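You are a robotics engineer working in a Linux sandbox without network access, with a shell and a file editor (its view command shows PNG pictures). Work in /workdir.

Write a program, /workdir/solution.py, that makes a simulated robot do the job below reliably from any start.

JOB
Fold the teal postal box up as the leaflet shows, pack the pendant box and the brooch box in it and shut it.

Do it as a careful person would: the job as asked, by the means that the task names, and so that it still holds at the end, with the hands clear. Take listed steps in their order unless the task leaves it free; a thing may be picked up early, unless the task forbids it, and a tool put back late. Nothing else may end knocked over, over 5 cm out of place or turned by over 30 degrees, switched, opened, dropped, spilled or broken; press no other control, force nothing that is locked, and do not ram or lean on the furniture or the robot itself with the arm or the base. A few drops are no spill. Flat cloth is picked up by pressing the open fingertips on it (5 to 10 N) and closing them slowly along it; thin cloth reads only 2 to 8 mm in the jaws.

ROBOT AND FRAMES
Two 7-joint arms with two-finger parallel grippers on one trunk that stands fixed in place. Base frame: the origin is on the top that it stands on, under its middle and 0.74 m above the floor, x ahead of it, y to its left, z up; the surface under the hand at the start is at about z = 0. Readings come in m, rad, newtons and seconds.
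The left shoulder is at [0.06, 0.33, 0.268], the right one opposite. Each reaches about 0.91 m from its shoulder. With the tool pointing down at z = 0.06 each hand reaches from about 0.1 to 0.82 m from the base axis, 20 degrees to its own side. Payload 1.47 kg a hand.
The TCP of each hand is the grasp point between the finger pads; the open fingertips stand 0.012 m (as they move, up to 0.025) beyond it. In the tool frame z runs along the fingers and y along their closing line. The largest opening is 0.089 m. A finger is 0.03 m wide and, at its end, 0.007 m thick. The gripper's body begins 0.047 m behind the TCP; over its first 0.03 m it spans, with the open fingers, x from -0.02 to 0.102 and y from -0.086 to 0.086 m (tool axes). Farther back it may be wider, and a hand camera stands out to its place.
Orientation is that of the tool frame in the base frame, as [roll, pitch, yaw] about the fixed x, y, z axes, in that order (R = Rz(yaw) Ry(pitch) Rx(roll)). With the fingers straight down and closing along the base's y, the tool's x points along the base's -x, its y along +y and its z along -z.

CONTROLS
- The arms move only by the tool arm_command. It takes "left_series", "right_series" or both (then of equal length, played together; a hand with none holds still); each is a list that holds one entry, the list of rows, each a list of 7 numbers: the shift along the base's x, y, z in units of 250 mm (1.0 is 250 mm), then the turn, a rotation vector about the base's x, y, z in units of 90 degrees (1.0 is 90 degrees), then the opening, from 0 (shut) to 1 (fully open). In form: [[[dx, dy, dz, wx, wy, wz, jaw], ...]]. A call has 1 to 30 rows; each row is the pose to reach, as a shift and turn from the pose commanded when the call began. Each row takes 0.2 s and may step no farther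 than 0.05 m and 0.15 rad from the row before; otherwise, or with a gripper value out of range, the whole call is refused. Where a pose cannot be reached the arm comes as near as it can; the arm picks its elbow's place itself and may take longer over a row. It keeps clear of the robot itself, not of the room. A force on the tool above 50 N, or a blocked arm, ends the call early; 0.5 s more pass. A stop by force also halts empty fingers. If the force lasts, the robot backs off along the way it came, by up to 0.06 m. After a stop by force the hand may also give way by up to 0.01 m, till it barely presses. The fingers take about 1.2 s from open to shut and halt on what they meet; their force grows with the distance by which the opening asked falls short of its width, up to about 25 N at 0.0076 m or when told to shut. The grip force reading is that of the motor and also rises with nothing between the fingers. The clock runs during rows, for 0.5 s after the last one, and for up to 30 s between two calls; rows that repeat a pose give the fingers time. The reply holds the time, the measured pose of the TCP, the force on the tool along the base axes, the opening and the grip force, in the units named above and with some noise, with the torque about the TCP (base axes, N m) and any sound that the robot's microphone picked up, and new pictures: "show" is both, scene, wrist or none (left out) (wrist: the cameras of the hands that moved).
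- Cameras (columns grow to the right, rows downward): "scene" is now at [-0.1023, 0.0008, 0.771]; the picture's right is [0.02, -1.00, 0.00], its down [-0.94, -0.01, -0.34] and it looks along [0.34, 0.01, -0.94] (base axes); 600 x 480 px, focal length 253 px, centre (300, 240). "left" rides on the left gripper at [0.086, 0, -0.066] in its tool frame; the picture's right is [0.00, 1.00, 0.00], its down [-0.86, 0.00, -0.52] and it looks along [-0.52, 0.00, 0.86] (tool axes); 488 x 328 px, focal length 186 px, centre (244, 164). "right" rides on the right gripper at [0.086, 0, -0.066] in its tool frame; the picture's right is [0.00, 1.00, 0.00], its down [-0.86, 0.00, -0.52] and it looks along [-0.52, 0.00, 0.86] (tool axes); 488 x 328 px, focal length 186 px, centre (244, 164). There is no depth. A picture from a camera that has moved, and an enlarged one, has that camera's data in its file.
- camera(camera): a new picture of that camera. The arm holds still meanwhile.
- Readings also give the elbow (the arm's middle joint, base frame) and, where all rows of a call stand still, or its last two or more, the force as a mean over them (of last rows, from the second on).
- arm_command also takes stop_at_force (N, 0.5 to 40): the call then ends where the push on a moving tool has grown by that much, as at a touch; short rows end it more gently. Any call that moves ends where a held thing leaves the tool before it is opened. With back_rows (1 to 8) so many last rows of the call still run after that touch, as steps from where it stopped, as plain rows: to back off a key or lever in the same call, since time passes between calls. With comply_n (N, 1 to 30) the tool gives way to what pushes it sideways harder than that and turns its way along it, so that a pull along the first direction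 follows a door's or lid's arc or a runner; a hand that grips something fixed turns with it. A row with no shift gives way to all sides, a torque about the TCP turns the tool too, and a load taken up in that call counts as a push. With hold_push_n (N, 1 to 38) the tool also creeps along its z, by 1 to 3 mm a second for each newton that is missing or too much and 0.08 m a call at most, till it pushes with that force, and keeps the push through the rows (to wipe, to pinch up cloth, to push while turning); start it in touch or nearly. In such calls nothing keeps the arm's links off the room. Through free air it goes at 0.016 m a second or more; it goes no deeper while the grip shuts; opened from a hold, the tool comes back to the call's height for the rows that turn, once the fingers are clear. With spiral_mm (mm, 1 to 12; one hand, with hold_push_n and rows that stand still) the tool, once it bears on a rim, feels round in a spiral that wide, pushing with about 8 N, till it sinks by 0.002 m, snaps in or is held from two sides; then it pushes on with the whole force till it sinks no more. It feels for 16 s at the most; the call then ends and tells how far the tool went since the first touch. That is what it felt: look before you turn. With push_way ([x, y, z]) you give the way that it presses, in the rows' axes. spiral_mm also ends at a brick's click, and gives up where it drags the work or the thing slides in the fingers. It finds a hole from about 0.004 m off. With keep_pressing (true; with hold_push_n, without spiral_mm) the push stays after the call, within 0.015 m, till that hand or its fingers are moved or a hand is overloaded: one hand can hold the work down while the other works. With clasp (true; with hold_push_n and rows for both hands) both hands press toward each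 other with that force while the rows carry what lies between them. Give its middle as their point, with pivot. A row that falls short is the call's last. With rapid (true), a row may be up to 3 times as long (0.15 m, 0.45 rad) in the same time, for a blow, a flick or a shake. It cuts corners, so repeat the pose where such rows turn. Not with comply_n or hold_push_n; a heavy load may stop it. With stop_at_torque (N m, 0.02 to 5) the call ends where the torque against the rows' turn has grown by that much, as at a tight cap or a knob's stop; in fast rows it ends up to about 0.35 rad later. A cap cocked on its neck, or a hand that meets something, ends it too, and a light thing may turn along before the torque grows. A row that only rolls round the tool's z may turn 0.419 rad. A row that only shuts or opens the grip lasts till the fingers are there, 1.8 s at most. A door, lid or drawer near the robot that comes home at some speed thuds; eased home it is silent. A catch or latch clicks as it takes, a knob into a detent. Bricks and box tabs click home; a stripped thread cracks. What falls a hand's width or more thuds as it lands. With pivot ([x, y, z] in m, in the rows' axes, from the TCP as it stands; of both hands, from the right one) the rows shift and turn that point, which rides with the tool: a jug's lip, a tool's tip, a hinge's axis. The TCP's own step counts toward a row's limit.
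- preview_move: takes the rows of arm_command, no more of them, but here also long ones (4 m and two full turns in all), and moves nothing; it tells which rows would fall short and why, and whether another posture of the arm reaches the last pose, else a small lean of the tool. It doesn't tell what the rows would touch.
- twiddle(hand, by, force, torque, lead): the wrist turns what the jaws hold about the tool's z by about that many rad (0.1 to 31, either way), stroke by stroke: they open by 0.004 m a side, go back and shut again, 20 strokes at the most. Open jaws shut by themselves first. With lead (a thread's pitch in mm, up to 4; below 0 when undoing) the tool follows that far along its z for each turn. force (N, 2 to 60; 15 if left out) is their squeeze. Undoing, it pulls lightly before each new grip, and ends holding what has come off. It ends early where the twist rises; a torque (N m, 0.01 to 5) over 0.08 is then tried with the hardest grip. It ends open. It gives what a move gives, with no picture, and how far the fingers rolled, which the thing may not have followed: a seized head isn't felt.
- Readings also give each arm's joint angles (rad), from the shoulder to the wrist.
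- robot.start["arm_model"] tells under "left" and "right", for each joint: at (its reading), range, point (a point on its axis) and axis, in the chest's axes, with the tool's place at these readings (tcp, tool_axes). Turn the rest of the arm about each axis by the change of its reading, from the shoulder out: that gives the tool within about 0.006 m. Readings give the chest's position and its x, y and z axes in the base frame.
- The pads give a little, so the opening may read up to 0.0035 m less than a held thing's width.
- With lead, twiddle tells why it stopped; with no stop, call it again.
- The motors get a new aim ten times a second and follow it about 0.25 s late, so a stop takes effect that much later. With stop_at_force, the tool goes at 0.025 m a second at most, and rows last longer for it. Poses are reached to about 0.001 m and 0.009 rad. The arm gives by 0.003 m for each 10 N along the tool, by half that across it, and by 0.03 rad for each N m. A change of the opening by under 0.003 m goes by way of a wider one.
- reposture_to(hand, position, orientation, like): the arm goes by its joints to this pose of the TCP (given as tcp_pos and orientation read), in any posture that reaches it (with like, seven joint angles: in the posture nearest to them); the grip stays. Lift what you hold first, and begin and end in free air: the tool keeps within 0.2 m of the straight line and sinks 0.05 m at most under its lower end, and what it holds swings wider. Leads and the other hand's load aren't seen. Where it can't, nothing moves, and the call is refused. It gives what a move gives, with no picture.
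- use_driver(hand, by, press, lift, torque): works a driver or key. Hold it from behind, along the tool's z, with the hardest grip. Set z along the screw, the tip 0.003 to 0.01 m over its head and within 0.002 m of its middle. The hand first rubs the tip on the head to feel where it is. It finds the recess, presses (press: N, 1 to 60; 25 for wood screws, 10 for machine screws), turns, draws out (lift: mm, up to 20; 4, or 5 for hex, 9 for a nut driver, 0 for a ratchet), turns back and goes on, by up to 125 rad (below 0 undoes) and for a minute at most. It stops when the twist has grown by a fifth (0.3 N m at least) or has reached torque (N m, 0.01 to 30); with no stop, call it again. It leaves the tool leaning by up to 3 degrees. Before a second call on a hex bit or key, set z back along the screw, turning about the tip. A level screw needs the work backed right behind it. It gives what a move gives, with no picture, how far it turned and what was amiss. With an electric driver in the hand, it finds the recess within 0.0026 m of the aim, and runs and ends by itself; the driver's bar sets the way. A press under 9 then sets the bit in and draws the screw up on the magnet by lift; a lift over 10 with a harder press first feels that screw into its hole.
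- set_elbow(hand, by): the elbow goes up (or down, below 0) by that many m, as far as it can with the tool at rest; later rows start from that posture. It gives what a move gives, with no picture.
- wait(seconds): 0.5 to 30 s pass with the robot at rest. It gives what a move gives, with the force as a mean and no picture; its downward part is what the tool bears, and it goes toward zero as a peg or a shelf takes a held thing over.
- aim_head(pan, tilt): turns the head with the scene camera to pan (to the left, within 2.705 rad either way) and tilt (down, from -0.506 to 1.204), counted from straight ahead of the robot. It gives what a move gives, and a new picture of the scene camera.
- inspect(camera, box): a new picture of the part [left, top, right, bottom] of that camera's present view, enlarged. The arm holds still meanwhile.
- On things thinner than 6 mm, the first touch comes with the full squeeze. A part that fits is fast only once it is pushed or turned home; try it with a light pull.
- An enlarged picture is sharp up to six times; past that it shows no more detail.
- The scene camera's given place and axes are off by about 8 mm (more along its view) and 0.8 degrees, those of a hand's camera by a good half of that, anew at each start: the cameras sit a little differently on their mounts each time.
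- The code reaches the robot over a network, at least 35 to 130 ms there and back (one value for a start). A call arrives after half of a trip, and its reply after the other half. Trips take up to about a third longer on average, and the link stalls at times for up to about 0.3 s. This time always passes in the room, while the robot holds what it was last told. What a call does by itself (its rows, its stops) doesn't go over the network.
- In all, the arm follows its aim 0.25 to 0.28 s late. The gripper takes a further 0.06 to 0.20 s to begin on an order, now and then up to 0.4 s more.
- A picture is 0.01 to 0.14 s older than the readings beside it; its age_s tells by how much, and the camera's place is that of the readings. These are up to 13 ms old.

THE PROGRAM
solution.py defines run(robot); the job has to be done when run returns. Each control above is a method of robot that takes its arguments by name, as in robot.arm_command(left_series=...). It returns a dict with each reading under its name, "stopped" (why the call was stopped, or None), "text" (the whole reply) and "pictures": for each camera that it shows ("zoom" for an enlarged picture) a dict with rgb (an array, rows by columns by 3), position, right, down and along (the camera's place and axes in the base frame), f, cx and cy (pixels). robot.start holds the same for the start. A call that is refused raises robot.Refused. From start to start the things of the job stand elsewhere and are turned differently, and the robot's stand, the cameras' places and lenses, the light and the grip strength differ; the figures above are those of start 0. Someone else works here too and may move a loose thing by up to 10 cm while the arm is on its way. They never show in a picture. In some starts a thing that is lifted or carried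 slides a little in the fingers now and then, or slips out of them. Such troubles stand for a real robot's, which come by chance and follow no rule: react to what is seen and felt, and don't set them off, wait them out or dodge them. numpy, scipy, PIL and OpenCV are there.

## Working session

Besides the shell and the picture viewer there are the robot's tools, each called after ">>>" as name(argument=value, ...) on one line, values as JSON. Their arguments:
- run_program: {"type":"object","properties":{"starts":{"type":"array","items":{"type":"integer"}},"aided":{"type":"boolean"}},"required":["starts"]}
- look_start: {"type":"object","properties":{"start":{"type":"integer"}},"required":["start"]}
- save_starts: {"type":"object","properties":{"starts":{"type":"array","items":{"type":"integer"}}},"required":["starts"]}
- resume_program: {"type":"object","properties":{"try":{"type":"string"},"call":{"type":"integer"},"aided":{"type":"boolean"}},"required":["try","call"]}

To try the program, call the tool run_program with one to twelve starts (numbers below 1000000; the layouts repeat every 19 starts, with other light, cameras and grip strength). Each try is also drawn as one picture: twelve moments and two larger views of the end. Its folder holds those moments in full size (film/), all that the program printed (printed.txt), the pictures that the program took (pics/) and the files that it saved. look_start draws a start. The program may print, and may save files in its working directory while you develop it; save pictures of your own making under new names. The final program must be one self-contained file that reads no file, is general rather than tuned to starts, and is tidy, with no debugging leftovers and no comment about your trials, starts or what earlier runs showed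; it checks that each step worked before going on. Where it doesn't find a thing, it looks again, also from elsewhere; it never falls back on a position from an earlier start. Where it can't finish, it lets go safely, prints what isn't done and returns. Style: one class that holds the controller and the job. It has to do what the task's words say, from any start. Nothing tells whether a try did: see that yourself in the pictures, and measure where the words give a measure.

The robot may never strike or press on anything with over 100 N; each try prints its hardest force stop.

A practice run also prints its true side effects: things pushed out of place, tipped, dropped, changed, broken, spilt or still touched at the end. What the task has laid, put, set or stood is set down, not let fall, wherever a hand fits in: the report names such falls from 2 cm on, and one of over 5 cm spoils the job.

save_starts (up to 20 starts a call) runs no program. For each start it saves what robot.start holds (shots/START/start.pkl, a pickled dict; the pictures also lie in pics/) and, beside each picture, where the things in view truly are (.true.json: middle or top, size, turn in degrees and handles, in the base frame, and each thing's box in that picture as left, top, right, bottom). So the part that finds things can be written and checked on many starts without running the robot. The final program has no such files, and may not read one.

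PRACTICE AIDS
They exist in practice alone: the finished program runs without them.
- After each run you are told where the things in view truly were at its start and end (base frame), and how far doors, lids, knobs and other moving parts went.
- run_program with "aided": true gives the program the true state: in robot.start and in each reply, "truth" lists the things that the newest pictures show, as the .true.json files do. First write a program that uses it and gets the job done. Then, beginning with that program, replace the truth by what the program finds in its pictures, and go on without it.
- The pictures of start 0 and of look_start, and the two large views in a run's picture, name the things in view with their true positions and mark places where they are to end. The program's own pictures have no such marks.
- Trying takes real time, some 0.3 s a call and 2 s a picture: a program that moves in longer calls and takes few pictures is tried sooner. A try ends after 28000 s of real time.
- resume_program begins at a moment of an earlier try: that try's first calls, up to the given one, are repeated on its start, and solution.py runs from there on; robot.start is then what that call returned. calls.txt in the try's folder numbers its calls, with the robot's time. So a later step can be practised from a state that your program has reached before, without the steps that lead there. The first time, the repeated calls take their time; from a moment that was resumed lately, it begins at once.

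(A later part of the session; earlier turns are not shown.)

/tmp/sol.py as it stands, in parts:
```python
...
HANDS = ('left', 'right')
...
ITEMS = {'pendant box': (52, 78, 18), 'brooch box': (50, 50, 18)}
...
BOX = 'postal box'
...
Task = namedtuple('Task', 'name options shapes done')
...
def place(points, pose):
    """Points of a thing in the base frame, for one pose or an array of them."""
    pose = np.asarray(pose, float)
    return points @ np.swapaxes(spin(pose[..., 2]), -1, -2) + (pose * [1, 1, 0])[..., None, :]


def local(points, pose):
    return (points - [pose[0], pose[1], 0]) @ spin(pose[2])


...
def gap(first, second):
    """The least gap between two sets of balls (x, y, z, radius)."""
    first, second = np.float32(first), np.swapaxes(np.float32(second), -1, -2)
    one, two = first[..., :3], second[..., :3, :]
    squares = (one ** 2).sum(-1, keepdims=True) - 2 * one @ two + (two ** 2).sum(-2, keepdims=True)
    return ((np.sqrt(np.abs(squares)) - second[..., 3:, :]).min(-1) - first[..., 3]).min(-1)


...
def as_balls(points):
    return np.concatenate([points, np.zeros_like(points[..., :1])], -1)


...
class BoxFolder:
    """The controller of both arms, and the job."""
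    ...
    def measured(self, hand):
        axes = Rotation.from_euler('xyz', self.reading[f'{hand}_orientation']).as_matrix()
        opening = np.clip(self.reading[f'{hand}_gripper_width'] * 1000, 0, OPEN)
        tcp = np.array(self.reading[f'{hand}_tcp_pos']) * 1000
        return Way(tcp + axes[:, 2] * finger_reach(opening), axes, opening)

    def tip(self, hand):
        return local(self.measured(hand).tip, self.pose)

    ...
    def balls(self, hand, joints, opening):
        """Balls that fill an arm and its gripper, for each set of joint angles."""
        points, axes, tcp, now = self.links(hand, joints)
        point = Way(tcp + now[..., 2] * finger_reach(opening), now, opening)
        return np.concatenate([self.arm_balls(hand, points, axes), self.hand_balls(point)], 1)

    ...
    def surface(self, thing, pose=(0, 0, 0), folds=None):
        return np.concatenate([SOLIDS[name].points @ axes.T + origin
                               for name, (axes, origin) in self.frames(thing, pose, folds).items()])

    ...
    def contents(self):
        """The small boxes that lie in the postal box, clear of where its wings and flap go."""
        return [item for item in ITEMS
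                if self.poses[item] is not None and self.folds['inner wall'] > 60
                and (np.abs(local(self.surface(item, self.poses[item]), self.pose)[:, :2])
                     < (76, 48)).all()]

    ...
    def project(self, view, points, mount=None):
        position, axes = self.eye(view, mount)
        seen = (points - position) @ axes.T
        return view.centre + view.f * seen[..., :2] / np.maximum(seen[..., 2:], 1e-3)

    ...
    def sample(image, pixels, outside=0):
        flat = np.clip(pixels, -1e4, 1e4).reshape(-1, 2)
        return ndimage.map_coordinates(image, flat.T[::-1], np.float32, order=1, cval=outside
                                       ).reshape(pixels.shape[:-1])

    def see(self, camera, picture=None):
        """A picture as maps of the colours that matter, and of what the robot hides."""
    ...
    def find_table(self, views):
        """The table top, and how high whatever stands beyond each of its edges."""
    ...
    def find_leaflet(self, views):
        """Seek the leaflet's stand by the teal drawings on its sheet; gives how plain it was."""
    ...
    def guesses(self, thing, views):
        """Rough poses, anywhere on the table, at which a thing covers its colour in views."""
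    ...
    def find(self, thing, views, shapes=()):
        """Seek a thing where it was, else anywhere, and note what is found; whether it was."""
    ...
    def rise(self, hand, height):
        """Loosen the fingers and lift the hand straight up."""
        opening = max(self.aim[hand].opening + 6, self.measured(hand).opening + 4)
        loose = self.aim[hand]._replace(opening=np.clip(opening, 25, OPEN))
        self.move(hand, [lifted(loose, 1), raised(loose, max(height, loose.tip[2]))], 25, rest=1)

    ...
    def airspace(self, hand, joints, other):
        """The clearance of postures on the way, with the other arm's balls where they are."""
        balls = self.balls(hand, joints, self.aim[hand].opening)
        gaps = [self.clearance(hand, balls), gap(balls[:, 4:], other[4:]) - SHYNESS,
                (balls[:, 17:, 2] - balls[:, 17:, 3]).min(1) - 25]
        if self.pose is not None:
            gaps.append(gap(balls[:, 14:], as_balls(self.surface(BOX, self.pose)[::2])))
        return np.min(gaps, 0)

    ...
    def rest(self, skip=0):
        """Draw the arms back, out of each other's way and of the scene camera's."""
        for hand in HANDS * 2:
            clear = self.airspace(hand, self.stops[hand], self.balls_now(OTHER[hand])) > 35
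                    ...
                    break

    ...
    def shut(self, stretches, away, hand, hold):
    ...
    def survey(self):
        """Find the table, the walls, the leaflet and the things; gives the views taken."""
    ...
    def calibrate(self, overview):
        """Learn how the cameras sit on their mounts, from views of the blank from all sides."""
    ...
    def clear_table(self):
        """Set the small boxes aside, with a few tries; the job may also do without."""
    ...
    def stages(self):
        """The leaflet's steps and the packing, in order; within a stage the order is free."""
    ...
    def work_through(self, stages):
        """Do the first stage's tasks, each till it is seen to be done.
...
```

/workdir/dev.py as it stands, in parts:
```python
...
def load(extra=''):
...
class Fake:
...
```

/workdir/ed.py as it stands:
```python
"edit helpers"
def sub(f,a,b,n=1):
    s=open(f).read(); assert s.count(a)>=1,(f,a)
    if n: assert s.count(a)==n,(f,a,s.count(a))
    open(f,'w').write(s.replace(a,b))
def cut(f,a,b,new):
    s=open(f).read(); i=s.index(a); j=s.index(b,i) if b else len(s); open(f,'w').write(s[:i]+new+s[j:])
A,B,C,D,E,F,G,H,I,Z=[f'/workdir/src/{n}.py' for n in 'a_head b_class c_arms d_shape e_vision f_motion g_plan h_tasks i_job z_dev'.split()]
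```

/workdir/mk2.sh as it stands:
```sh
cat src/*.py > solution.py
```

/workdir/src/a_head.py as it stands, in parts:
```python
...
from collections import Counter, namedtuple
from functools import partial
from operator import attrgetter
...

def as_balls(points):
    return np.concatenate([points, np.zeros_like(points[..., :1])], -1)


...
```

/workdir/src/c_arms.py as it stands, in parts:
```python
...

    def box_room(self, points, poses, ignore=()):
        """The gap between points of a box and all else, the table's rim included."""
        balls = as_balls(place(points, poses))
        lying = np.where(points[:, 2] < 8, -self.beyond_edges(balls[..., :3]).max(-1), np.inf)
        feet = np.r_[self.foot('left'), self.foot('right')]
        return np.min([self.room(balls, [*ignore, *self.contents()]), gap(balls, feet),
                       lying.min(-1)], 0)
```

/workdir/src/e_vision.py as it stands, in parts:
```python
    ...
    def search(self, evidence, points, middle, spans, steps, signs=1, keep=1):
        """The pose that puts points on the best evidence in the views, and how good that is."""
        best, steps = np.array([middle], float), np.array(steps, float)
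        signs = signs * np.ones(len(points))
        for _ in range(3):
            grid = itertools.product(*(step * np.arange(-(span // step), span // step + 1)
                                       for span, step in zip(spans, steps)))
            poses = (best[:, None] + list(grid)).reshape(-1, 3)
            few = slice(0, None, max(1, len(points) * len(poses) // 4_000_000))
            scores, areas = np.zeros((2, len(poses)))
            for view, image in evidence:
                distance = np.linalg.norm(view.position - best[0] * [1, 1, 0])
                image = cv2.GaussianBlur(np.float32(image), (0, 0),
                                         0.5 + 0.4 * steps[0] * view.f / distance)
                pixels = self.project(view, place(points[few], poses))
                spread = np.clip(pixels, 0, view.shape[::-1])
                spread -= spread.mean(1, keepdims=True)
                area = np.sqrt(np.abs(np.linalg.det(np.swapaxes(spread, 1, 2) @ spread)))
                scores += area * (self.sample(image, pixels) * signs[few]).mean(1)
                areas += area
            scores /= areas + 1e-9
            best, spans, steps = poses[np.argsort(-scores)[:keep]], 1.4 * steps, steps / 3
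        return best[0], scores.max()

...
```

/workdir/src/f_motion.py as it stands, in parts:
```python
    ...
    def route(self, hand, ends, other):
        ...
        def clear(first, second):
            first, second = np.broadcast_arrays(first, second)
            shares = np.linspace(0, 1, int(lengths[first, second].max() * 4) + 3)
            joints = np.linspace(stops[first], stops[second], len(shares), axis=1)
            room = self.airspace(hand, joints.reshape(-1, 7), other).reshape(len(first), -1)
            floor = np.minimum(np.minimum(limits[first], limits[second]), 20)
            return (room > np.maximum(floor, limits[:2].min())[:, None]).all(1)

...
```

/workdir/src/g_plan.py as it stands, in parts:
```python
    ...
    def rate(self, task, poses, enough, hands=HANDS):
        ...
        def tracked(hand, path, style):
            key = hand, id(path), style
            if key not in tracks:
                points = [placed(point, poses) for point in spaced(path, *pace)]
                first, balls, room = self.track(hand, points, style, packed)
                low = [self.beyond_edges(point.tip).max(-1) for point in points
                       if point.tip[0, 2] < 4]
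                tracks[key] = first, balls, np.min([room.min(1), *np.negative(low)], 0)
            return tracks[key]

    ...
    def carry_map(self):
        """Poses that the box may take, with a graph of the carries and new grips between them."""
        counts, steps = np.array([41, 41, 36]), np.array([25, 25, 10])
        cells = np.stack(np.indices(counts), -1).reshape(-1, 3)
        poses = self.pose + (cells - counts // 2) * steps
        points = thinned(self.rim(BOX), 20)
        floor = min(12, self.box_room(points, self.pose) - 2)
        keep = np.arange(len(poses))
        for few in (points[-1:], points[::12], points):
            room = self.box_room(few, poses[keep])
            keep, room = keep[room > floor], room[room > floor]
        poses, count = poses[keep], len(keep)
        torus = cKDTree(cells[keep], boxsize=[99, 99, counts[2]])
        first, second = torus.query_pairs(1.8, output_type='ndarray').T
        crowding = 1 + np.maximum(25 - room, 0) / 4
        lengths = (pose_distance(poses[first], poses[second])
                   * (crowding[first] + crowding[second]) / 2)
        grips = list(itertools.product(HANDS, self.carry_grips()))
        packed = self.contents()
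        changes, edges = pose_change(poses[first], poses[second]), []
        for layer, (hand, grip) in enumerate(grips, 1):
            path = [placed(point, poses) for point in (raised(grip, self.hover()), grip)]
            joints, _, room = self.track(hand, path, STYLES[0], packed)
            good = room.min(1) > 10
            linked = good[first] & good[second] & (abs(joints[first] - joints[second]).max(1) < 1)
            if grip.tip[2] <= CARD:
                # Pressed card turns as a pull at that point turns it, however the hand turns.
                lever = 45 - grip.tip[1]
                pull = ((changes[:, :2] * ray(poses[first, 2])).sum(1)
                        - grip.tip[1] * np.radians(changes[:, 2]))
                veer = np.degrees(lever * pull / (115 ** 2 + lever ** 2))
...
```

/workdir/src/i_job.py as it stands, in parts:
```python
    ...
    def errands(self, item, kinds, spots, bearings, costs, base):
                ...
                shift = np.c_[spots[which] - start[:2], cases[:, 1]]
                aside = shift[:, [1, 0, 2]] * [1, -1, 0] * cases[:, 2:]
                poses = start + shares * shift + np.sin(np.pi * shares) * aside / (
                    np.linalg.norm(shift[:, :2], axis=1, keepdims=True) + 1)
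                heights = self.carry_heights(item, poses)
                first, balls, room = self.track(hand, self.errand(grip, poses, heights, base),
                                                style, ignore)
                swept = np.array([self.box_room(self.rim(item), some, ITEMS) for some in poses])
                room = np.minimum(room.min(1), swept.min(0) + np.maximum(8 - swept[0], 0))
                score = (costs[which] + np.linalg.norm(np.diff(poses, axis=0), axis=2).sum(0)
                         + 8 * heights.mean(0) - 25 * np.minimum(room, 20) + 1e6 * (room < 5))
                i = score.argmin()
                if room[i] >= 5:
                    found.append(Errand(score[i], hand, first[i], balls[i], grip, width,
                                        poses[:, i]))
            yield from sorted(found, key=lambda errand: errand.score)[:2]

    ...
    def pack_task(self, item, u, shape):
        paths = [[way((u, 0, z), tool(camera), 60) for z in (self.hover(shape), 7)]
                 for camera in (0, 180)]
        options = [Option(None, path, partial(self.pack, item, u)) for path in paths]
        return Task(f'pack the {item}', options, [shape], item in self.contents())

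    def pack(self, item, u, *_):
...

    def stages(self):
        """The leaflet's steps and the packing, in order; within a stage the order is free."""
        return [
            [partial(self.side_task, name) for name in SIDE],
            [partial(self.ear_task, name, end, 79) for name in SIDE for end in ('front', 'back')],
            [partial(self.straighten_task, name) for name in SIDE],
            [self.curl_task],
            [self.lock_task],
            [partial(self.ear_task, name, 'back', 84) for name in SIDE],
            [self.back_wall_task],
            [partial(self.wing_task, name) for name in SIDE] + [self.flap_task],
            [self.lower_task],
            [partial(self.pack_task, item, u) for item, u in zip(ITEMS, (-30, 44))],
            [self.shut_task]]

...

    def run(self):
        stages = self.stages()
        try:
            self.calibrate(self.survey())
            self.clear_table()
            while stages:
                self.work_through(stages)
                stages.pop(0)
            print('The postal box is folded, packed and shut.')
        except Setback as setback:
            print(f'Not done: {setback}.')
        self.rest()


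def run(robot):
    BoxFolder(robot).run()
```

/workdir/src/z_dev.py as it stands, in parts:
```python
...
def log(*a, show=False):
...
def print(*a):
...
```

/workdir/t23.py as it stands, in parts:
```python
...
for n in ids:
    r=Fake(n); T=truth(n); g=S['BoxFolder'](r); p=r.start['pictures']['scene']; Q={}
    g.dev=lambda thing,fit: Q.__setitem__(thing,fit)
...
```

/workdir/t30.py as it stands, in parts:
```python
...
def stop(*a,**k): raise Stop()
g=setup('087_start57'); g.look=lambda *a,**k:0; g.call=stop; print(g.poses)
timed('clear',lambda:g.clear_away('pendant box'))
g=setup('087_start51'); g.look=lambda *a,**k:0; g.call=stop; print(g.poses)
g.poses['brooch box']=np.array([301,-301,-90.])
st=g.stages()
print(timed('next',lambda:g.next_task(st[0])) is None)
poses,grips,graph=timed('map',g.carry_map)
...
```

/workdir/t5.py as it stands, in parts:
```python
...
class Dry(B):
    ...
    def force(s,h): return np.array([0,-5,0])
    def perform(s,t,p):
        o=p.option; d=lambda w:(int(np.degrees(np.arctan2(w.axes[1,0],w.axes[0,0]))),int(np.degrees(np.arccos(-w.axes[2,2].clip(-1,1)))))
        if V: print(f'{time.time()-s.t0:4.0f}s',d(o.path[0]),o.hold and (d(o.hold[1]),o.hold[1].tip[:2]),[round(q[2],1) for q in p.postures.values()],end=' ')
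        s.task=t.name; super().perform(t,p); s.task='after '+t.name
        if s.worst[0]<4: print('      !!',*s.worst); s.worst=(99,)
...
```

```bash
cd /workdir && export OMP_NUM_THREADS=1 && python - <<'EOF'
from ed import *
sub(F,"""            gaps.append(gap(balls[:, 14:], as_balls(self.surface(BOX, self.pose)[::2])))
""","""            box, low = cKDTree(self.surface(BOX, self.pose)[::2]), balls[:, 14:]
            gaps.append((box.query(low[..., :3], distance_upper_bound=120)[0] - low[..., 3]).min(1))
""")
EOF
python t30.py; cat t23.py | head -30; cat > t31.py <<'EOF'
"peak memory of the survey steps"
from dev import *; import tracemalloc, resource
S=load(); globals().update({k:v for k,v in S.items() if not k.startswith('__')})
def timed(name,f):
    tracemalloc.start(); t=time.time()
    try: r=f()
    except Setback as e: r=e
    print(name,'%.1fs'%(time.time()-t),'peak MB',tracemalloc.get_traced_memory()[1]>>20,'rss',resource.getrusage(0).ru_maxrss>>10,flush=True); tracemalloc.stop(); return r
g=timed('init',lambda:BoxFolder(Fake(int(sys.argv[1]))))
v=[timed('see',lambda:g.see('scene',g.robot.start['pictures']['scene']))]*2
timed('table',lambda:g.find_table(v))
timed('guess',lambda:g.guesses(BOX,v))
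timed('find',lambda:g.find(BOX,v))
print(timed('leaflet',lambda:g.find_leaflet(v)),g.leaflet)
timed('item',lambda:g.find('pendant box',v))
EOF
python t31.py 0
```

```text
{'postal box': array([156.2, -37.2, -77.1]), 'pendant box': array([245.2, 331.4,  21. ]), 'brooch box': array([ 201.9, -264.7,   12.5])}
clear 2.0s peak MB 142 rss 292
{'postal box': array([194.1, -15.1, 116.5]), 'pendant box': array([349.5, 451.6,  45.1]), 'brooch box': array([ 300., -300.,  -90.])}
next 0.7s peak MB 0 rss 292
False
map 3.8s peak MB 97 rss 292
best 26.0s peak MB 144 rss 292
608
from dev import *; import cv2,os
S=load(); 
ids=[int(a) for a in sys.argv[1:]]
for n in ids:
    r=Fake(n); T=truth(n); g=S['BoxFolder'](r); p=r.start['pictures']['scene']; Q={}
    g.dev=lambda thing,fit: Q.__setitem__(thing,fit)
    g.find_table([g.see('scene',p)]); v=g.see('scene',p)
    g.find('postal box',[v]); g.find_leaflet([v])
    for k in S['ITEMS']: g.find(k,[v])
    out=f'{n} {n%19}'
    for k,name,per in (('postal box','teal postal box',360),('pendant box','pendant box',180),('brooch box','brooch box',90)):
        f=Q[k]
        if f.pose is None or name not in T: out+=f' | {f.quality:.2f} nan nan'; continue
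        d=f.pose-np.r_[np.array(T[name]['centre'][:2])*1000,T[name]['yaw']]
        out+=f' | {f.quality:.2f} {np.hypot(*d[:2]):.0f} {abs(S["wrap"](d[2],per)):.0f}'
    print(out,flush=True)
init 0.0s peak MB 2 rss 96
see 0.1s peak MB 46 rss 153
table 1.6s peak MB 18 rss 153
guess 4.6s peak MB 120 rss 242
find 9.7s peak MB 120 rss 242
leaflet 3.3s peak MB 466 rss 613
0.5786933289587048 [448.4  23.9 261.6]
item 0.4s peak MB 41 rss 613
```

```bash
cd /workdir && export OMP_NUM_THREADS=1 && python - <<'EOF'
from ed import *
sub(E,"""            few = slice(0, None, max(1, len(points) * len(poses) // 4_000_000))
            scores, areas = np.zeros((2, len(poses)))
""","""            few = slice(0, None, max(1, len(points) * len(poses) // 4_000_000))
            scores, areas = np.zeros((2, len(poses)))
""")
sub(E,"""                pixels = self.project(view, place(points[few], poses))
                spread = np.clip(pixels, 0, view.shape[::-1])
                spread -= spread.mean(1, keepdims=True)
                area = np.sqrt(np.abs(np.linalg.det(np.swapaxes(spread, 1, 2) @ spread)))
                scores += area * (self.sample(image, pixels) * signs[few]).mean(1)
                areas += area
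""","""                for some in batches(len(poses)):
                    pixels = self.project(view, place(points[few], poses[some]))
                    spread = np.clip(pixels, 0, view.shape[::-1])
                    spread -= spread.mean(1, keepdims=True)
                    area = np.sqrt(np.abs(np.linalg.det(np.swapaxes(spread, 1, 2) @ spread)))
                    scores[some] += area * (self.sample(image, pixels) * signs[few]).mean(1)
                    areas[some] += area
""")
sub(A,'''def as_balls(points):''','''def batches(count, size=500):
    """Slices of a long array, each short enough to be worked on in little memory."""
    return [slice(first, first + size) for first in range(0, count, size)]


def as_balls(points):''')
sub(F,"""            joints = np.linspace(stops[first], stops[second], len(shares), axis=1)
            room = self.airspace(hand, joints.reshape(-1, 7), other).reshape(len(first), -1)
""","""            joints = np.linspace(stops[first], stops[second], len(shares), axis=1).reshape(-1, 7)
            room = np.concatenate([self.airspace(hand, joints[some], other)
                                   for some in batches(len(joints))]).reshape(len(first), -1)
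""")
sub(F,"""            shares = np.linspace(0, 1, int(lengths[first, second].max() * 4) + 3)
            joints = np.linspace(stops[first], stops[second], len(shares), axis=1)""","""            count = int(lengths[first, second].max() * 4) + 3
            joints = np.linspace(stops[first], stops[second], count, axis=1)""")
EOF
python t30.py; python t31.py 0; cat > t32.py <<'EOF'
import resource,runpy,sys
sys.argv=['t5.py']+sys.argv[1:]; runpy.run_path('t5.py'); print('rss',resource.getrusage(0).ru_maxrss>>10)
EOF
(python t32.py 1 3 > /tmp/d1.txt & python t32.py 0 8 > /tmp/d2.txt; wait); cat /tmp/d1.txt /tmp/d2.txt
```

```text
{'postal box': array([156.2, -37.2, -77.1]), 'pendant box': array([245.2, 331.4,  21. ]), 'brooch box': array([ 201.9, -264.7,   12.5])}
clear 2.1s peak MB 79 rss 177
{'postal box': array([194.1, -15.1, 116.5]), 'pendant box': array([349.5, 451.6,  45.1]), 'brooch box': array([ 300., -300.,  -90.])}
next 0.7s peak MB 0 rss 177
False
map 3.8s peak MB 97 rss 209
best 25.8s peak MB 144 rss 247
608
init 0.0s peak MB 2 rss 97
see 0.1s peak MB 46 rss 153
table 1.6s peak MB 18 rss 153
guess 3.9s peak MB 41 rss 166
find 9.1s peak MB 41 rss 167
leaflet 2.4s peak MB 17 rss 167
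0.5786933289587048 [448.4  23.9 261.6]
item 0.4s peak MB 41 rss 170
== 1 [224.5  26.8  85.3]TT items [array([150., 550., -90.]), array([300., 500.,  45.])]TT   DONE 276 41s
== 3 [237.5 264.2 210.6]TT items [array([700., 400.,  90.]), array([700., 200., 180.])]TT   DONE 263 53s
rss 513
== 0 [152.8 -29.8 282.3]TT items [array([ 450., -450., -180.]), array([500., 400., -90.])]TT   DONE 268 48s
== 8 [152.1  21.9  91.8]TT items [array([250., 500.,   0.]), array([ 300., -400.,    0.])]~TT   DONE 283 60s
rss 405
```

```bash
cd /workdir && sed -n 5,22p runs/087_start54/log.txt | cut -c1-140; echo; sed -n 5,24p runs/087_start55/log.txt | cut -c1-140; echo; grep -B8 -A10 "has changed" runs/087_start49/log.txt | cut -c1-140; echo; grep -B12 -A3 "LEAFLET 129" runs/087_start47/log.txt | cut -c1-140
```

```text
   LEAFLET 2 [ 549.   12. -100.] est err [1.5 2.9] 1.6
   [37] calib3 q0.91 159,8,-86 err -0.5 -0.1 0.1
   [38] pendant q1.00 160,237,-8 err 0.8 2.0 0.8
   [42] pendant q1.00 158,236,-9 err -1.5 1.1 0.3
   STOP 46 stopped in row 20 (left hand): the held thing left the tool; the comma [0.5, -0.2, -0.1] [-0.3, -0.1, 0.3]
   [51] pendant q1.00 474,370,-38 err -2.9 0.9 -0.5
  setback: the left hand was stopped: stopped in row 20 (left hand): the held thing left the tool; the commanded pose is now the measured on
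   [52] pendant q1.00 477,369,-37 err -0.5 -0.3 0.7
   [53] brooch  q0.96 348,-214,-37 err 2.3 -1.3 -0.1
   [58] brooch  q1.00 348,-210,-37 err 1.7 2.6 -0.2
   [69] brooch  q1.00 450,-450,-45 err 1.2 2.2 0.0
fold the right side with the right hand
   [76] postal  q0.83 160,8,-86 err -0.7 0.1 0.1
   [87] postal  q0.88 160,8,-86 err -0.5 0.4 -0.0
      peek rs=139 rbe=-9 rfe=-9
   [105] postal  q0.79 159,9,-86 err -0.7 -0.0 -0.0 rs=86(83)
   shift from [159.   9. -86.] to [ 259.   59. -176.]
   [115] postal  q0.86 159,9,-86 err -0.9 -0.2 -0.0

   [38] calib3 q0.91 236,86,86 err 0.5 0.6 0.5
   [39] pendant q0.91 41,-207,165 err -1.7 -1.1 -2.8
   LEAFLET 44 [-204.   70.   92.] est err [2.  7.6] 0.7
   [46] pendant q0.98 42,-205,168 err -1.0 0.6 -0.0
   [57] pendant q1.00 351,-150,180 err 0.6 -0.3 0.2
   [65] pendant q1.00 350,-150,180 err -0.3 0.4 0.1
   [75] pendant q1.00 370,527,0 err -1.1 1.4 0.3
  setback: the fingers closed to 0 mm, not to 52 mm
   [76] pendant q1.00 371,529,1 err 0.4 2.8 1.3
   [77] brooch  q0.72 200,366,-23 err -0.3 5.2 0.4
   [82] brooch  q1.00 199,361,-23 err -0.8 -0.1 0.1
   [93] brooch  q1.00 149,550,-45 err -1.0 0.5 0.0
fold the left side with the right hand
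   [100] postal  q0.81 236,86,87 err 0.7 0.8 0.5
   [111] postal  q0.85 236,86,87 err 1.0 0.7 0.7
      peek ls=138
   STOP 126 stopped in row 1 (left hand): the held thing left the tool; the comman [0.5, 0.3, -0.4] [-0.5, 0.1, 0.1]
   [131] postal  q0.89 236,86,86 err 1.4 0.3 0.5 ls=83
fold the right side with the left hand
   [136] postal  q0.86 236,85,86 err 0.2 0.4 0.4

pack the brooch box with the left hand
   [608] postal  q0.67 267,-244,17 err -0.3 0.0 0.3
   [614] brooch  q1.00 13,204,19 err 0.6 2.0 0.1
   [625] brooch  q1.00 202,50,45 err -0.2 0.7 -0.0
   [630] brooch  q1.00 203,48,45 err 1.2 -1.0 0.0
   [639] postal  q0.70 250,-255,29 err -0.5 -0.0 -0.3 bw=44 fl=46(53)
   [648] brooch  q1.00 204,49,45 err 1.6 -0.6 0.3
   [652] postal  q0.71 251,-255,29 err -0.1 -0.7 -0.4 rbe=86(88) rw=106(96)
  setback: the place for the brooch box has changed
pack the brooch box with the left hand
   [660] postal  q0.69 251,-254,29 err -0.2 0.1 -0.4 fl=55(53) rw=97
   [667] brooch  q1.00 204,49,45 err 1.7 -1.0 0.2
   [675] postal  q0.70 250,-255,29 err -0.9 0.2 -0.4 fl=46(53)
   [681] brooch  q1.00 291,-232,119 err 3.3 2.3 1.0
   [685] postal  q0.70 250,-255,29 err -0.7 0.1 0.6 fl=46(53)
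shut the lid with the left hand
   [693] postal  q0.73 251,-254,29 err 0.5 0.1 0.6
   [704] postal  q0.74 251,-253,29 err 0.4 0.9 -0.4
   STOP 709 stopped in row 4 (left hand): the held thing left the tool; the comman [2.3, -1.6, 1.7] [-0.6, -0.2, 20.9]

   [36] pendant q0.69 220,430,79 err 4.5 0.4 0.0
   [69] pendant q1.00 215,429,78 err -1.5 -1.4 -0.6
   [80] pendant q1.00 400,549,90 err -0.9 -1.0 -0.4
   [81] brooch  q1.00 90,-138,42 err -2.1 -2.1 -1.2
   [88] brooch  q1.00 91,-136,42 err -1.2 0.1 -0.7
   [100] brooch  q1.00 201,549,45 err -1.4 0.0 -0.0
   [101] pendant q1.00 407,552,89 err 6.2 2.0 -0.8
   shift from [ 99. 164. 246.] to [149.  64. 246.]
   [110] postal  q0.88 99,164,246 err -0.7 -0.7 -0.4
   [118] postal  q0.86 131,76,249 err -0.0 -1.0 0.2
   [123] postal  q0.85 131,75,249 err 0.6 -0.6 0.3
   STOP 127 stopped in row 5 (right hand): the held thing left the tool; the comma [-0.4, 0.1, -0.6] [-0.4, 1.9, 2.7]
   LEAFLET 129 [503. 141. -82.] est err [5.6 0.1] 0.4
   [133] postal  q0.88 158,61,245 err 0.7 -0.5 -0.2
fold the left side with the left hand
   [139] postal  q0.80 158,62,245 err 0.4 -0.8 -0.3
```

```bash
cd /workdir && awk '$1>=609 && $1<=648' runs/087_start49/trace.txt | cut -c1-150; sed -n 596,640p runs/087_start49/calls.txt | awk '{printf "%s:%s ",$1,$4}'; grep -B14 "pack the brooch" runs/087_start49/log.txt | head -30 | cut -c1-140; cat pv.py
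```

```text
613 l [-111.5  504.3  110.7] w74 [-0.5 -0.5  0.2] [-0.2  0.1  0.6] 1.63 -0.75 0.01 2.95 0.17 1.35 0.32
615 l [-109.4  507.3  105.7] w74 [0.3 0.4 1.1] [-0.4 -0.4  0. ] 1.63 -0.76 0.01 2.97 0.17 1.35 0.31
616 l [-109.2  508.5   10.4] w74 [ 0.   0.7 -0.3] [ 0.1 -0.6  0.1] 1.66 -0.36 0.03 3.08 0.26 0.84 0.22
617 l [-109.2  508.2   12.1] w49 [-0.5 -0.   0.3] [ 0.3 -0.1 -0.1] 1.64 -0.39 0.03 3.07 0.25 0.88 0.23
618 l [ 21.9 302.9  22.2] w49 [ 0.1 -0.4 -0.3] [-0.1  0.1  1. ] 1.25 0.18 -0.21 2.41 0.17 0.99 0.12
619 l [ 21.8 303.   22. ] w49 [ 0.1 -0.  -0.3] [ 0.4 -0.  -0.2] 1.25 0.18 -0.21 2.41 0.17 0.99 0.12
620 l [ 21.8 303.   22. ] w49 [-0.4  0.8  0. ] [ 0.8 -0.5  0.1] 1.25 0.18 -0.21 2.41 0.17 0.99 0.12
621 l [ 22.  303.7  12.3] w49 [0.5 0.2 0.2] [-0.2  0.9  0. ] 1.32 0.21 -0.28 2.41 0.20 0.96 0.10
622 l [ 21.8 304.3  11.2] w57 [0.2 0.4 0.3] [-0.2 -0.9  0.4] 1.32 0.21 -0.28 2.41 0.20 0.96 0.10
623 l [ 20.7 304.3  99.6] w63 [-0.3 -0.1  1.4] [ 0.3 -1.  -0.5] 1.31 -0.01 -0.28 2.36 0.11 1.21 0.19
624 l [ 20.5 304.8 100.1] w89 [-0.8  0.5  0.2] [ 0.4 -1.   0.6] 1.31 -0.00 -0.27 2.38 0.11 1.19 0.19
629 l [ 25.2 300.  103.9] w74 [0.1 0.1 0.2] [ 0.7  0.4 -0.5] 1.11 -0.37 -0.01 2.74 -0.01 0.77 -2.82
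631 l [ 25.5 296.7  99.2] w74 [-0.  -0.4 -0.1] [ 0.1  0.2 -0.2] 1.11 -0.34 -0.01 2.74 -0.01 0.75 -2.82
632 l [ 25.8 297.5   3.9] w74 [-0.3 -0.3 -0.3] [-0.6  1.1  0.6] 1.11 -0.02 -0.01 2.80 0.00 0.36 -2.83
633 l [ 25.8 297.1   5.7] w49 [ 1.4 -0.6  0.4] [ 0.7 -0.1  0.5] 1.11 -0.04 -0.01 2.80 -0.00 0.39 -2.82
634 l [149.7  69.8  56.6] w49 [ 0.6  0.3 -1. ] [ 0.2 -0.7 -1.1] 1.13 0.51 -0.20 1.81 0.12 0.84 -2.19
635 l [42.9 -0.7 60.9] w49 [-0.6 -0.2 -0.7] [ 0.1 -0.6  0.6] 1.31 0.65 -0.19 1.57 0.14 0.94 -1.77
636 l [43.1 -0.6 61.1] w49 [-0.1 -0.4 -1.1] [ 0.5  0.2 -0.4] 1.31 0.65 -0.19 1.57 0.14 0.94 -1.77
640 l [117.2 279.5  16.5] w49 [0.1 0.  0. ] [-0.5  0.3  0.1] 1.02 -0.06 0.04 2.77 0.02 0.44 -2.85
641 l [104.5 289.2  17.3] w49 [ 0.2 -0.9 -0.7] [-0.2  0.7 -0.8] 1.04 -0.10 0.07 2.80 0.02 0.43 -2.84
642 l [104.6 289.1  17.1] w49 [-0.6  0.7  0.3] [-0.3  0.5 -0.1] 1.04 -0.09 0.07 2.80 0.02 0.43 -2.84
643 l [104.6 289.1  17.1] w49 [0.6 1.3 0.2] [ 0.7 -0.  -0.2] 1.04 -0.09 0.07 2.80 0.02 0.43 -2.84
644 l [104.5 288.7   6. ] w49 [ 0.2 -0.  -1. ] [0.1 0.3 0.6] 1.03 -0.05 0.07 2.80 0.01 0.39 -2.84
645 l [104.4 288.4   4.8] w57 [ 0.6  0.5 -0.4] [-0.1 -0.3 -0.4] 1.03 -0.04 0.07 2.80 0.01 0.38 -2.84
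646 l [104.2 288.5  99.6] w63 [ 1.1 -0.7  0.3] [-0.2 -0.2 -0.2] 1.09 -0.36 0.01 2.74 0.01 0.76 -2.83
647 l [104.6 288.9 100.1] w89 [ 0.2 -0.1 -0.2] [-0.3 -0.6 -0.6] 1.09 -0.34 0.01 2.75 0.01 0.73 -2.83
596:arm_command 597:arm_command 598:arm_command 599:camera 600:arm_command 601:camera 602:camera 603:camera 604:reposture_to 605:reposture_to 606:camera 607:camera 608:camera 609:reposture_to 610:reposture_to 611:reposture_to 612:reposture_to 613:arm_command 614:camera 615:arm_command 616:arm_command 617:arm_command 618:arm_command 619:arm_command 620:arm_command 621:arm_command 622:arm_command 623:arm_command 624:arm_command 625:camera 626:reposture_to 627:reposture_to 628:reposture_to 629:arm_command 630:camera 631:arm_command 632:arm_command 633:arm_command 634:arm_command 635:arm_command 636:arm_command 637:camera 638:camera 639:camera 640:arm_command    [517] postal  q0.77 269,-243,17 tilt35 err 1.1 1.1 0.3 reared
      peek lw=170
   [536] postal  q0.61 268,-244,17 tilt35 err 0.5 0.7 0.3 lw=96 reared
set the body down with the left hand
   [545] postal  q0.77 266,-245,17 tilt35 err -1.4 0.5 0.1 fl=63(53) reared
   [555] postal  q0.64 266,-244,17 err -0.9 -0.1 -0.2 fl=54
pack the pendant box with the left hand
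   [560] postal  q0.65 266,-243,17 err -1.0 0.7 0.2
   [565] pendant q0.81 299,-402,-0 err 1.7 -2.2 -0.2
   [577] pendant q1.00 302,101,1 err 1.6 -1.7 0.6
   [584] pendant q1.00 301,102,0 err 1.0 -0.8 0.1
   [593] postal  q0.63 266,-243,17 err -1.0 1.1 0.1
   [599] pendant q1.00 236,-252,-72 err -1.5 0.2 0.8
   [603] postal  q0.64 266,-243,17 err -0.6 0.9 0.1
pack the brooch box with the left hand
   [608] postal  q0.67 267,-244,17 err -0.3 0.0 0.3
   [614] brooch  q1.00 13,204,19 err 0.6 2.0 0.1
   [625] brooch  q1.00 202,50,45 err -0.2 0.7 -0.0
   [630] brooch  q1.00 203,48,45 err 1.2 -1.0 0.0
   [639] postal  q0.70 250,-255,29 err -0.5 -0.0 -0.3 bw=44 fl=46(53)
   [648] brooch  q1.00 204,49,45 err 1.6 -0.6 0.3
   [652] postal  q0.71 251,-255,29 err -0.1 -0.7 -0.4 rbe=86(88) rw=106(96)
  setback: the place for the brooch box has changed
pack the brooch box with the left hand
"pv.py RUN counts... : pictures taken by these calls"
from dev import *; import cv2
d=glob.glob(f'/workdir/runs/{sys.argv[1]}*')[0]; L=open(d+'/calls.txt').read().split('\n')
P=sorted(glob.glob(d+'/pics/*.png'),key=lambda p:int(p.split('/')[-1].split('_')[0]))[3:]
M=dict(zip([int(l.split()[0]) for l in L if 'camera' in l or 'aim_head' in l],P))
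ims=[cv2.imread(M[int(a)])[...,::-1] for a in sys.argv[2:]]
sheet([i[70:398,56:544] if i.shape[0]>400 else i for i in ims],3)
```

```bash
cd /workdir && export OMP_NUM_THREADS=1 && python - <<'EOF'
from ed import *
sub(F,"""            box, low = cKDTree(self.surface(BOX, self.pose)[::2]), balls[:, 14:]
            gaps.append((box.query(low[..., :3], distance_upper_bound=120)[0] - low[..., 3]).min(1))
""","""            gaps.append(self.box_gap(balls))
""")
sub(C,'''    def box_room(self, points''','''    def box_gap(self, balls, above=0):
        """The gap between a wrist or gripper and those parts of the postal box above a height."""
        points, balls = self.surface(BOX, self.pose), balls[..., 14:, :]
        parts = cKDTree(points[points[:, 2] > above])
        return (parts.query(balls[..., :3], distance_upper_bound=100)[0] - balls[..., 3]).min(-1)

    def box_room(self, points''')
sub(I,"""                room = np.minimum(room.min(1), swept.min(0) + np.maximum(8 - swept[0], 0))
""","""                room = np.min([room.min(1), self.box_gap(balls, 55).min(1),
                               swept.min(0) + np.maximum(8 - swept[0], 0)], 0)
""")
sub(G,"tracks[key] = first, balls, np.min([room.min(1), *np.negative(low)], 0)",
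 "tracks[key] = first, np.float16(balls), np.min([room.min(1), *np.negative(low)], 0)")
sub(I,"""        return Task(f'pack the {item}', options, [shape], item in self.contents())
""","""        packed = self.contents()
        done = item in packed and (len(packed) == len(ITEMS) or abs(
            local(self.poses[item], self.pose)[0] - u) < 9)
        return Task(f'pack the {item}', options, [shape], done)
""")
cut(I,"    def stages(self):","    def perform(",'''    def steps(self):
        """The leaflet's steps and the packing, in order, each a stage of tasks in any order."""
        return {
            'stand the sides up': [partial(self.side_task, name) for name in SIDE],
            'turn the ears in': [partial(self.ear_task, name, end, 79)
                                 for name in SIDE for end in ('front', 'back')],
            'square the sides': [partial(self.straighten_task, name) for name in SIDE],
            'raise the front wall': [self.curl_task],
            'lock the inner wall': [self.lock_task],
            'square the back ears': [partial(self.ear_task, name, 'back', 84) for name in SIDE],
            'raise the back wall': [self.back_wall_task],
            'fold the wings and the flap': [*(partial(self.wing_task, name) for name in SIDE),
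                                            self.flap_task],
            'set the body down': [self.lower_task],
            'pack the small boxes': [partial(self.pack_task, item, u)
                                     for item, u in zip(ITEMS, (-30, 44))],
            'shut the lid': [self.shut_task]}

''')
cut(I,"    def run(self):","\n\ndef run(robot)",'''    def withdraw(self):
        """Let go of whatever is held, and take the hands clear of the work."""
        for hand in HANDS:
            with suppress(Setback):
                if self.measured(hand).tip[2] < 90:
                    self.rise(hand, 100)
        with suppress(Setback):
            self.rest()

    def run(self):
        steps = self.steps()
        try:
            self.calibrate(self.survey())
            self.clear_table()
            for name in list(steps):
                self.work_through(list(steps.values()))
                del steps[name]
            print('The postal box is folded, packed and shut.')
        except Exception as trouble:  # whatever went wrong, the hands must still withdraw
            print(f'Stopped: {trouble}.\\nNot done: {", ".join(steps)}.')
        self.withdraw()
''')
sub(A,"from functools import partial","from contextlib import suppress\nfrom functools import partial")
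sub('/workdir/t5.py',"st=g.stages()","st=list(g.steps().values())")
sub('/workdir/t30.py',"st=g.stages()","st=list(g.steps().values())")
open(Z,'a').write('''_withdraw = BoxFolder.withdraw
_work = BoxFolder.work_through
def work(self, st):
    try: _work(self, st)
    except Setback: raise
    except Exception:
        import traceback; log(traceback.format_exc(), show=True); raise
BoxFolder.work_through = work
def withdraw(self):
    import resource; _withdraw(self); log('rss', resource.getrusage(0).ru_maxrss >> 10)
BoxFolder.withdraw = withdraw
''')
EOF
grep -n "stages()" *.py | grep -v "^exp\|solution" ; sh mk2.sh; awk 'length>100{print FILENAME":"FNR":"; print}' src/[a-y]*.py; (python t32.py 0 1 2 3 4 5 6 7 8 > /tmp/d1.txt 2>&1 & python t32.py 9 10 11 12 13 14 16 17 18 > /tmp/d2.txt 2>&1; wait); cat /tmp/d1.txt /tmp/d2.txt
```

```text
t14.py:6:task,plan=g.next_task(g.stages()[0])
t5b.py:54:        st=g.stages()
t6.py:5:for st in g.stages():
== 0 [152.8 -29.8 282.3]TT items [array([ 450., -450., -180.]), array([500., 400., -90.])]TT   DONE 269 49s
== 1 [224.5  26.8  85.3]TT items [array([150., 550., -90.]), array([300., 500.,  45.])]TT   DONE 276 42s
== 2 [137.4 -10.2 272.7]TT items [array([ 550.,  400., -135.]), array([ 250., -500.,   45.])]~TT   DONE 304 75s
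== 3 [237.5 264.2 210.6]TT items [array([700., 400.,  90.]), array([700., 200., 180.])]TT   DONE 263 53s
== 4 [194.1 -12.4  80.9]TT items [array([250., 500., 180.]), array([300., 400.,  45.])]TT   DONE 304 53s
== 5 [143.6  94.9 -79.2]TT items [array([ 600., -350.,    0.]), array([ 450., -400.,   90.])]~TT   DONE 280 71s
== 6 [250.2 316.  214.4]TT items [array([700., 400.,  90.]), array([700., 250., 135.])]TT   DONE 271 57s
== 7 [181.7 -35.5 108.8]TT items [array([300., 450.,  90.]), array([ 300., -450., -135.])]TT   DONE 282 54s
== 8 [152.1  21.9  91.8]TT items [array([250., 500.,   0.]), array([ 300., -400.,    0.])]~TT   DONE 283 60s
rss 540
== 9 [ 97.1 167.1 245.7]TT items [array([400., 550., -90.]), array([200., 550., 135.])]~~xTTxTT   DONE 323 119s
== 10 [187.4 -20.5  77.1]TT items [array([ 300., -400.,  -90.]), array([250., 500.,  90.])]      !! -1 joint left [ 1.3 -0.6 -0.4  3.1  1.2  0.1  1.5] [252.1  62.  117.3] fold the back wall 21
TT   DONE 274 43s
== 11 [270.5 164.2 -13.7]TT items [array([ 300., -400.,  180.]), array([150., 550., 135.])]TT   DONE 299 69s
== 12 [188.  -33.7  79. ]TT items [array([ 300.,  450., -180.]), array([ 300., -450.,    0.])]TT   DONE 257 42s
== 13 [172.9  -9.5 117.4]TxTT items [array([250., 500.,  45.]), array([ 300., -450., -135.])]TT   DONE 289 42s
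== 14 [244.  266.9 207.3]TT items [array([700., 400.,  45.]), array([700., 250.,   0.])]TT   DONE 278 51s
== 16 [179.8  -9.2 273.9]TT items [array([450., 400., 180.]), array([ 450., -450.,  135.])]TT   DONE 278 55s
== 17 [240.6  84.2  86.7]xTTT items [array([300., 600., 180.]), array([150., 550.,  90.])]TT   DONE 273 43s
== 18 [198.3 -43.  101.7]TT items [array([350., 500., -90.]), array([300., 400.,   0.])]TT   DONE 259 38s
rss 627
```

```bash
cd /workdir && export OMP_NUM_THREADS=1 && cat > t33.py <<'EOF'
import sys,resource
src=open('t5.py').read()
src=src.replace("V='-v'","""
def spy(name):
    f=getattr(B,name)
    def w(s,*a,**k):
        r0=resource.getrusage(0).ru_maxrss>>10; r=f(s,*a,**k); r1=resource.getrusage(0).ru_maxrss>>10
        if r1>r0+15: print('\\n',name,r0,r1,getattr(a[0],'name','') if a else '')
        return r
    setattr(B,name,w)
for n in 'rate route carry_map free_spots transfer with_holds waiting_postures box_room box_gap track'.split(): spy(n)
V='-v'""")
exec(src)
EOF
(python t33.py 9 > /tmp/d1.txt & python t33.py 2 > /tmp/d2.txt; wait); cat /tmp/d1.txt /tmp/d2.txt
```

```text
== 9 [ 97.1 167.1 245.7]
 waiting_postures 120 176 

 transfer 105 176 
TT items [array([400., 550., -90.]), array([200., 550., 135.])]
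 box_room 188 627 

 carry_map 176 627 
~~xTTxTT   DONE 323 118s
== 2 [137.4 -10.2 272.7]
 waiting_postures 118 172 

 transfer 105 172 
TT items [array([ 550.,  400., -135.]), array([ 250., -500.,   45.])]
 box_room 179 243 

 carry_map 179 243 
~
 box_room 245 309 

 carry_map 245 309 

 box_room 309 410 

 carry_map 309 410 
TT   DONE 304 77s
```

```bash
cd /workdir && export OMP_NUM_THREADS=1 && python - <<'EOF'
from ed import *
sub(G,"np.float16(balls)","balls")
sub(G,"""            room = self.box_room(few, poses[keep])
""","""            room = np.concatenate([self.box_room(few, poses[keep[some]])
                                   for some in batches(len(keep))])
""")
EOF
(python t33.py 9 13 > /tmp/d1.txt & python t33.py 2 11 > /tmp/d2.txt; wait); cat /tmp/d1.txt /tmp/d2.txt; sh mk2.sh; cp -r src old/src_088
```

```text
== 9 [ 97.1 167.1 245.7]
 waiting_postures 120 176 

 transfer 104 176 
TT items [array([400., 550., -90.]), array([200., 550., 135.])]
 track 176 266 

 track 266 294 

 carry_map 176 300 
~~xTTxTT   DONE 323 118s
== 13 [172.9  -9.5 117.4]TxTT items [array([250., 500.,  45.]), array([ 300., -450., -135.])]TT   DONE 289 41s
== 2 [137.4 -10.2 272.7]
 waiting_postures 119 173 

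 transfer 105 173 
TT items [array([ 550.,  400., -135.]), array([ 250., -500.,   45.])]
 rate 179 250 fold the left side
~
 waiting_postures 250 275 
TT   DONE 304 76s
== 11 [270.5 164.2 -13.7]TT items [array([ 300., -400.,  180.]), array([150., 550., 135.])]TT   DONE 299 69s
```

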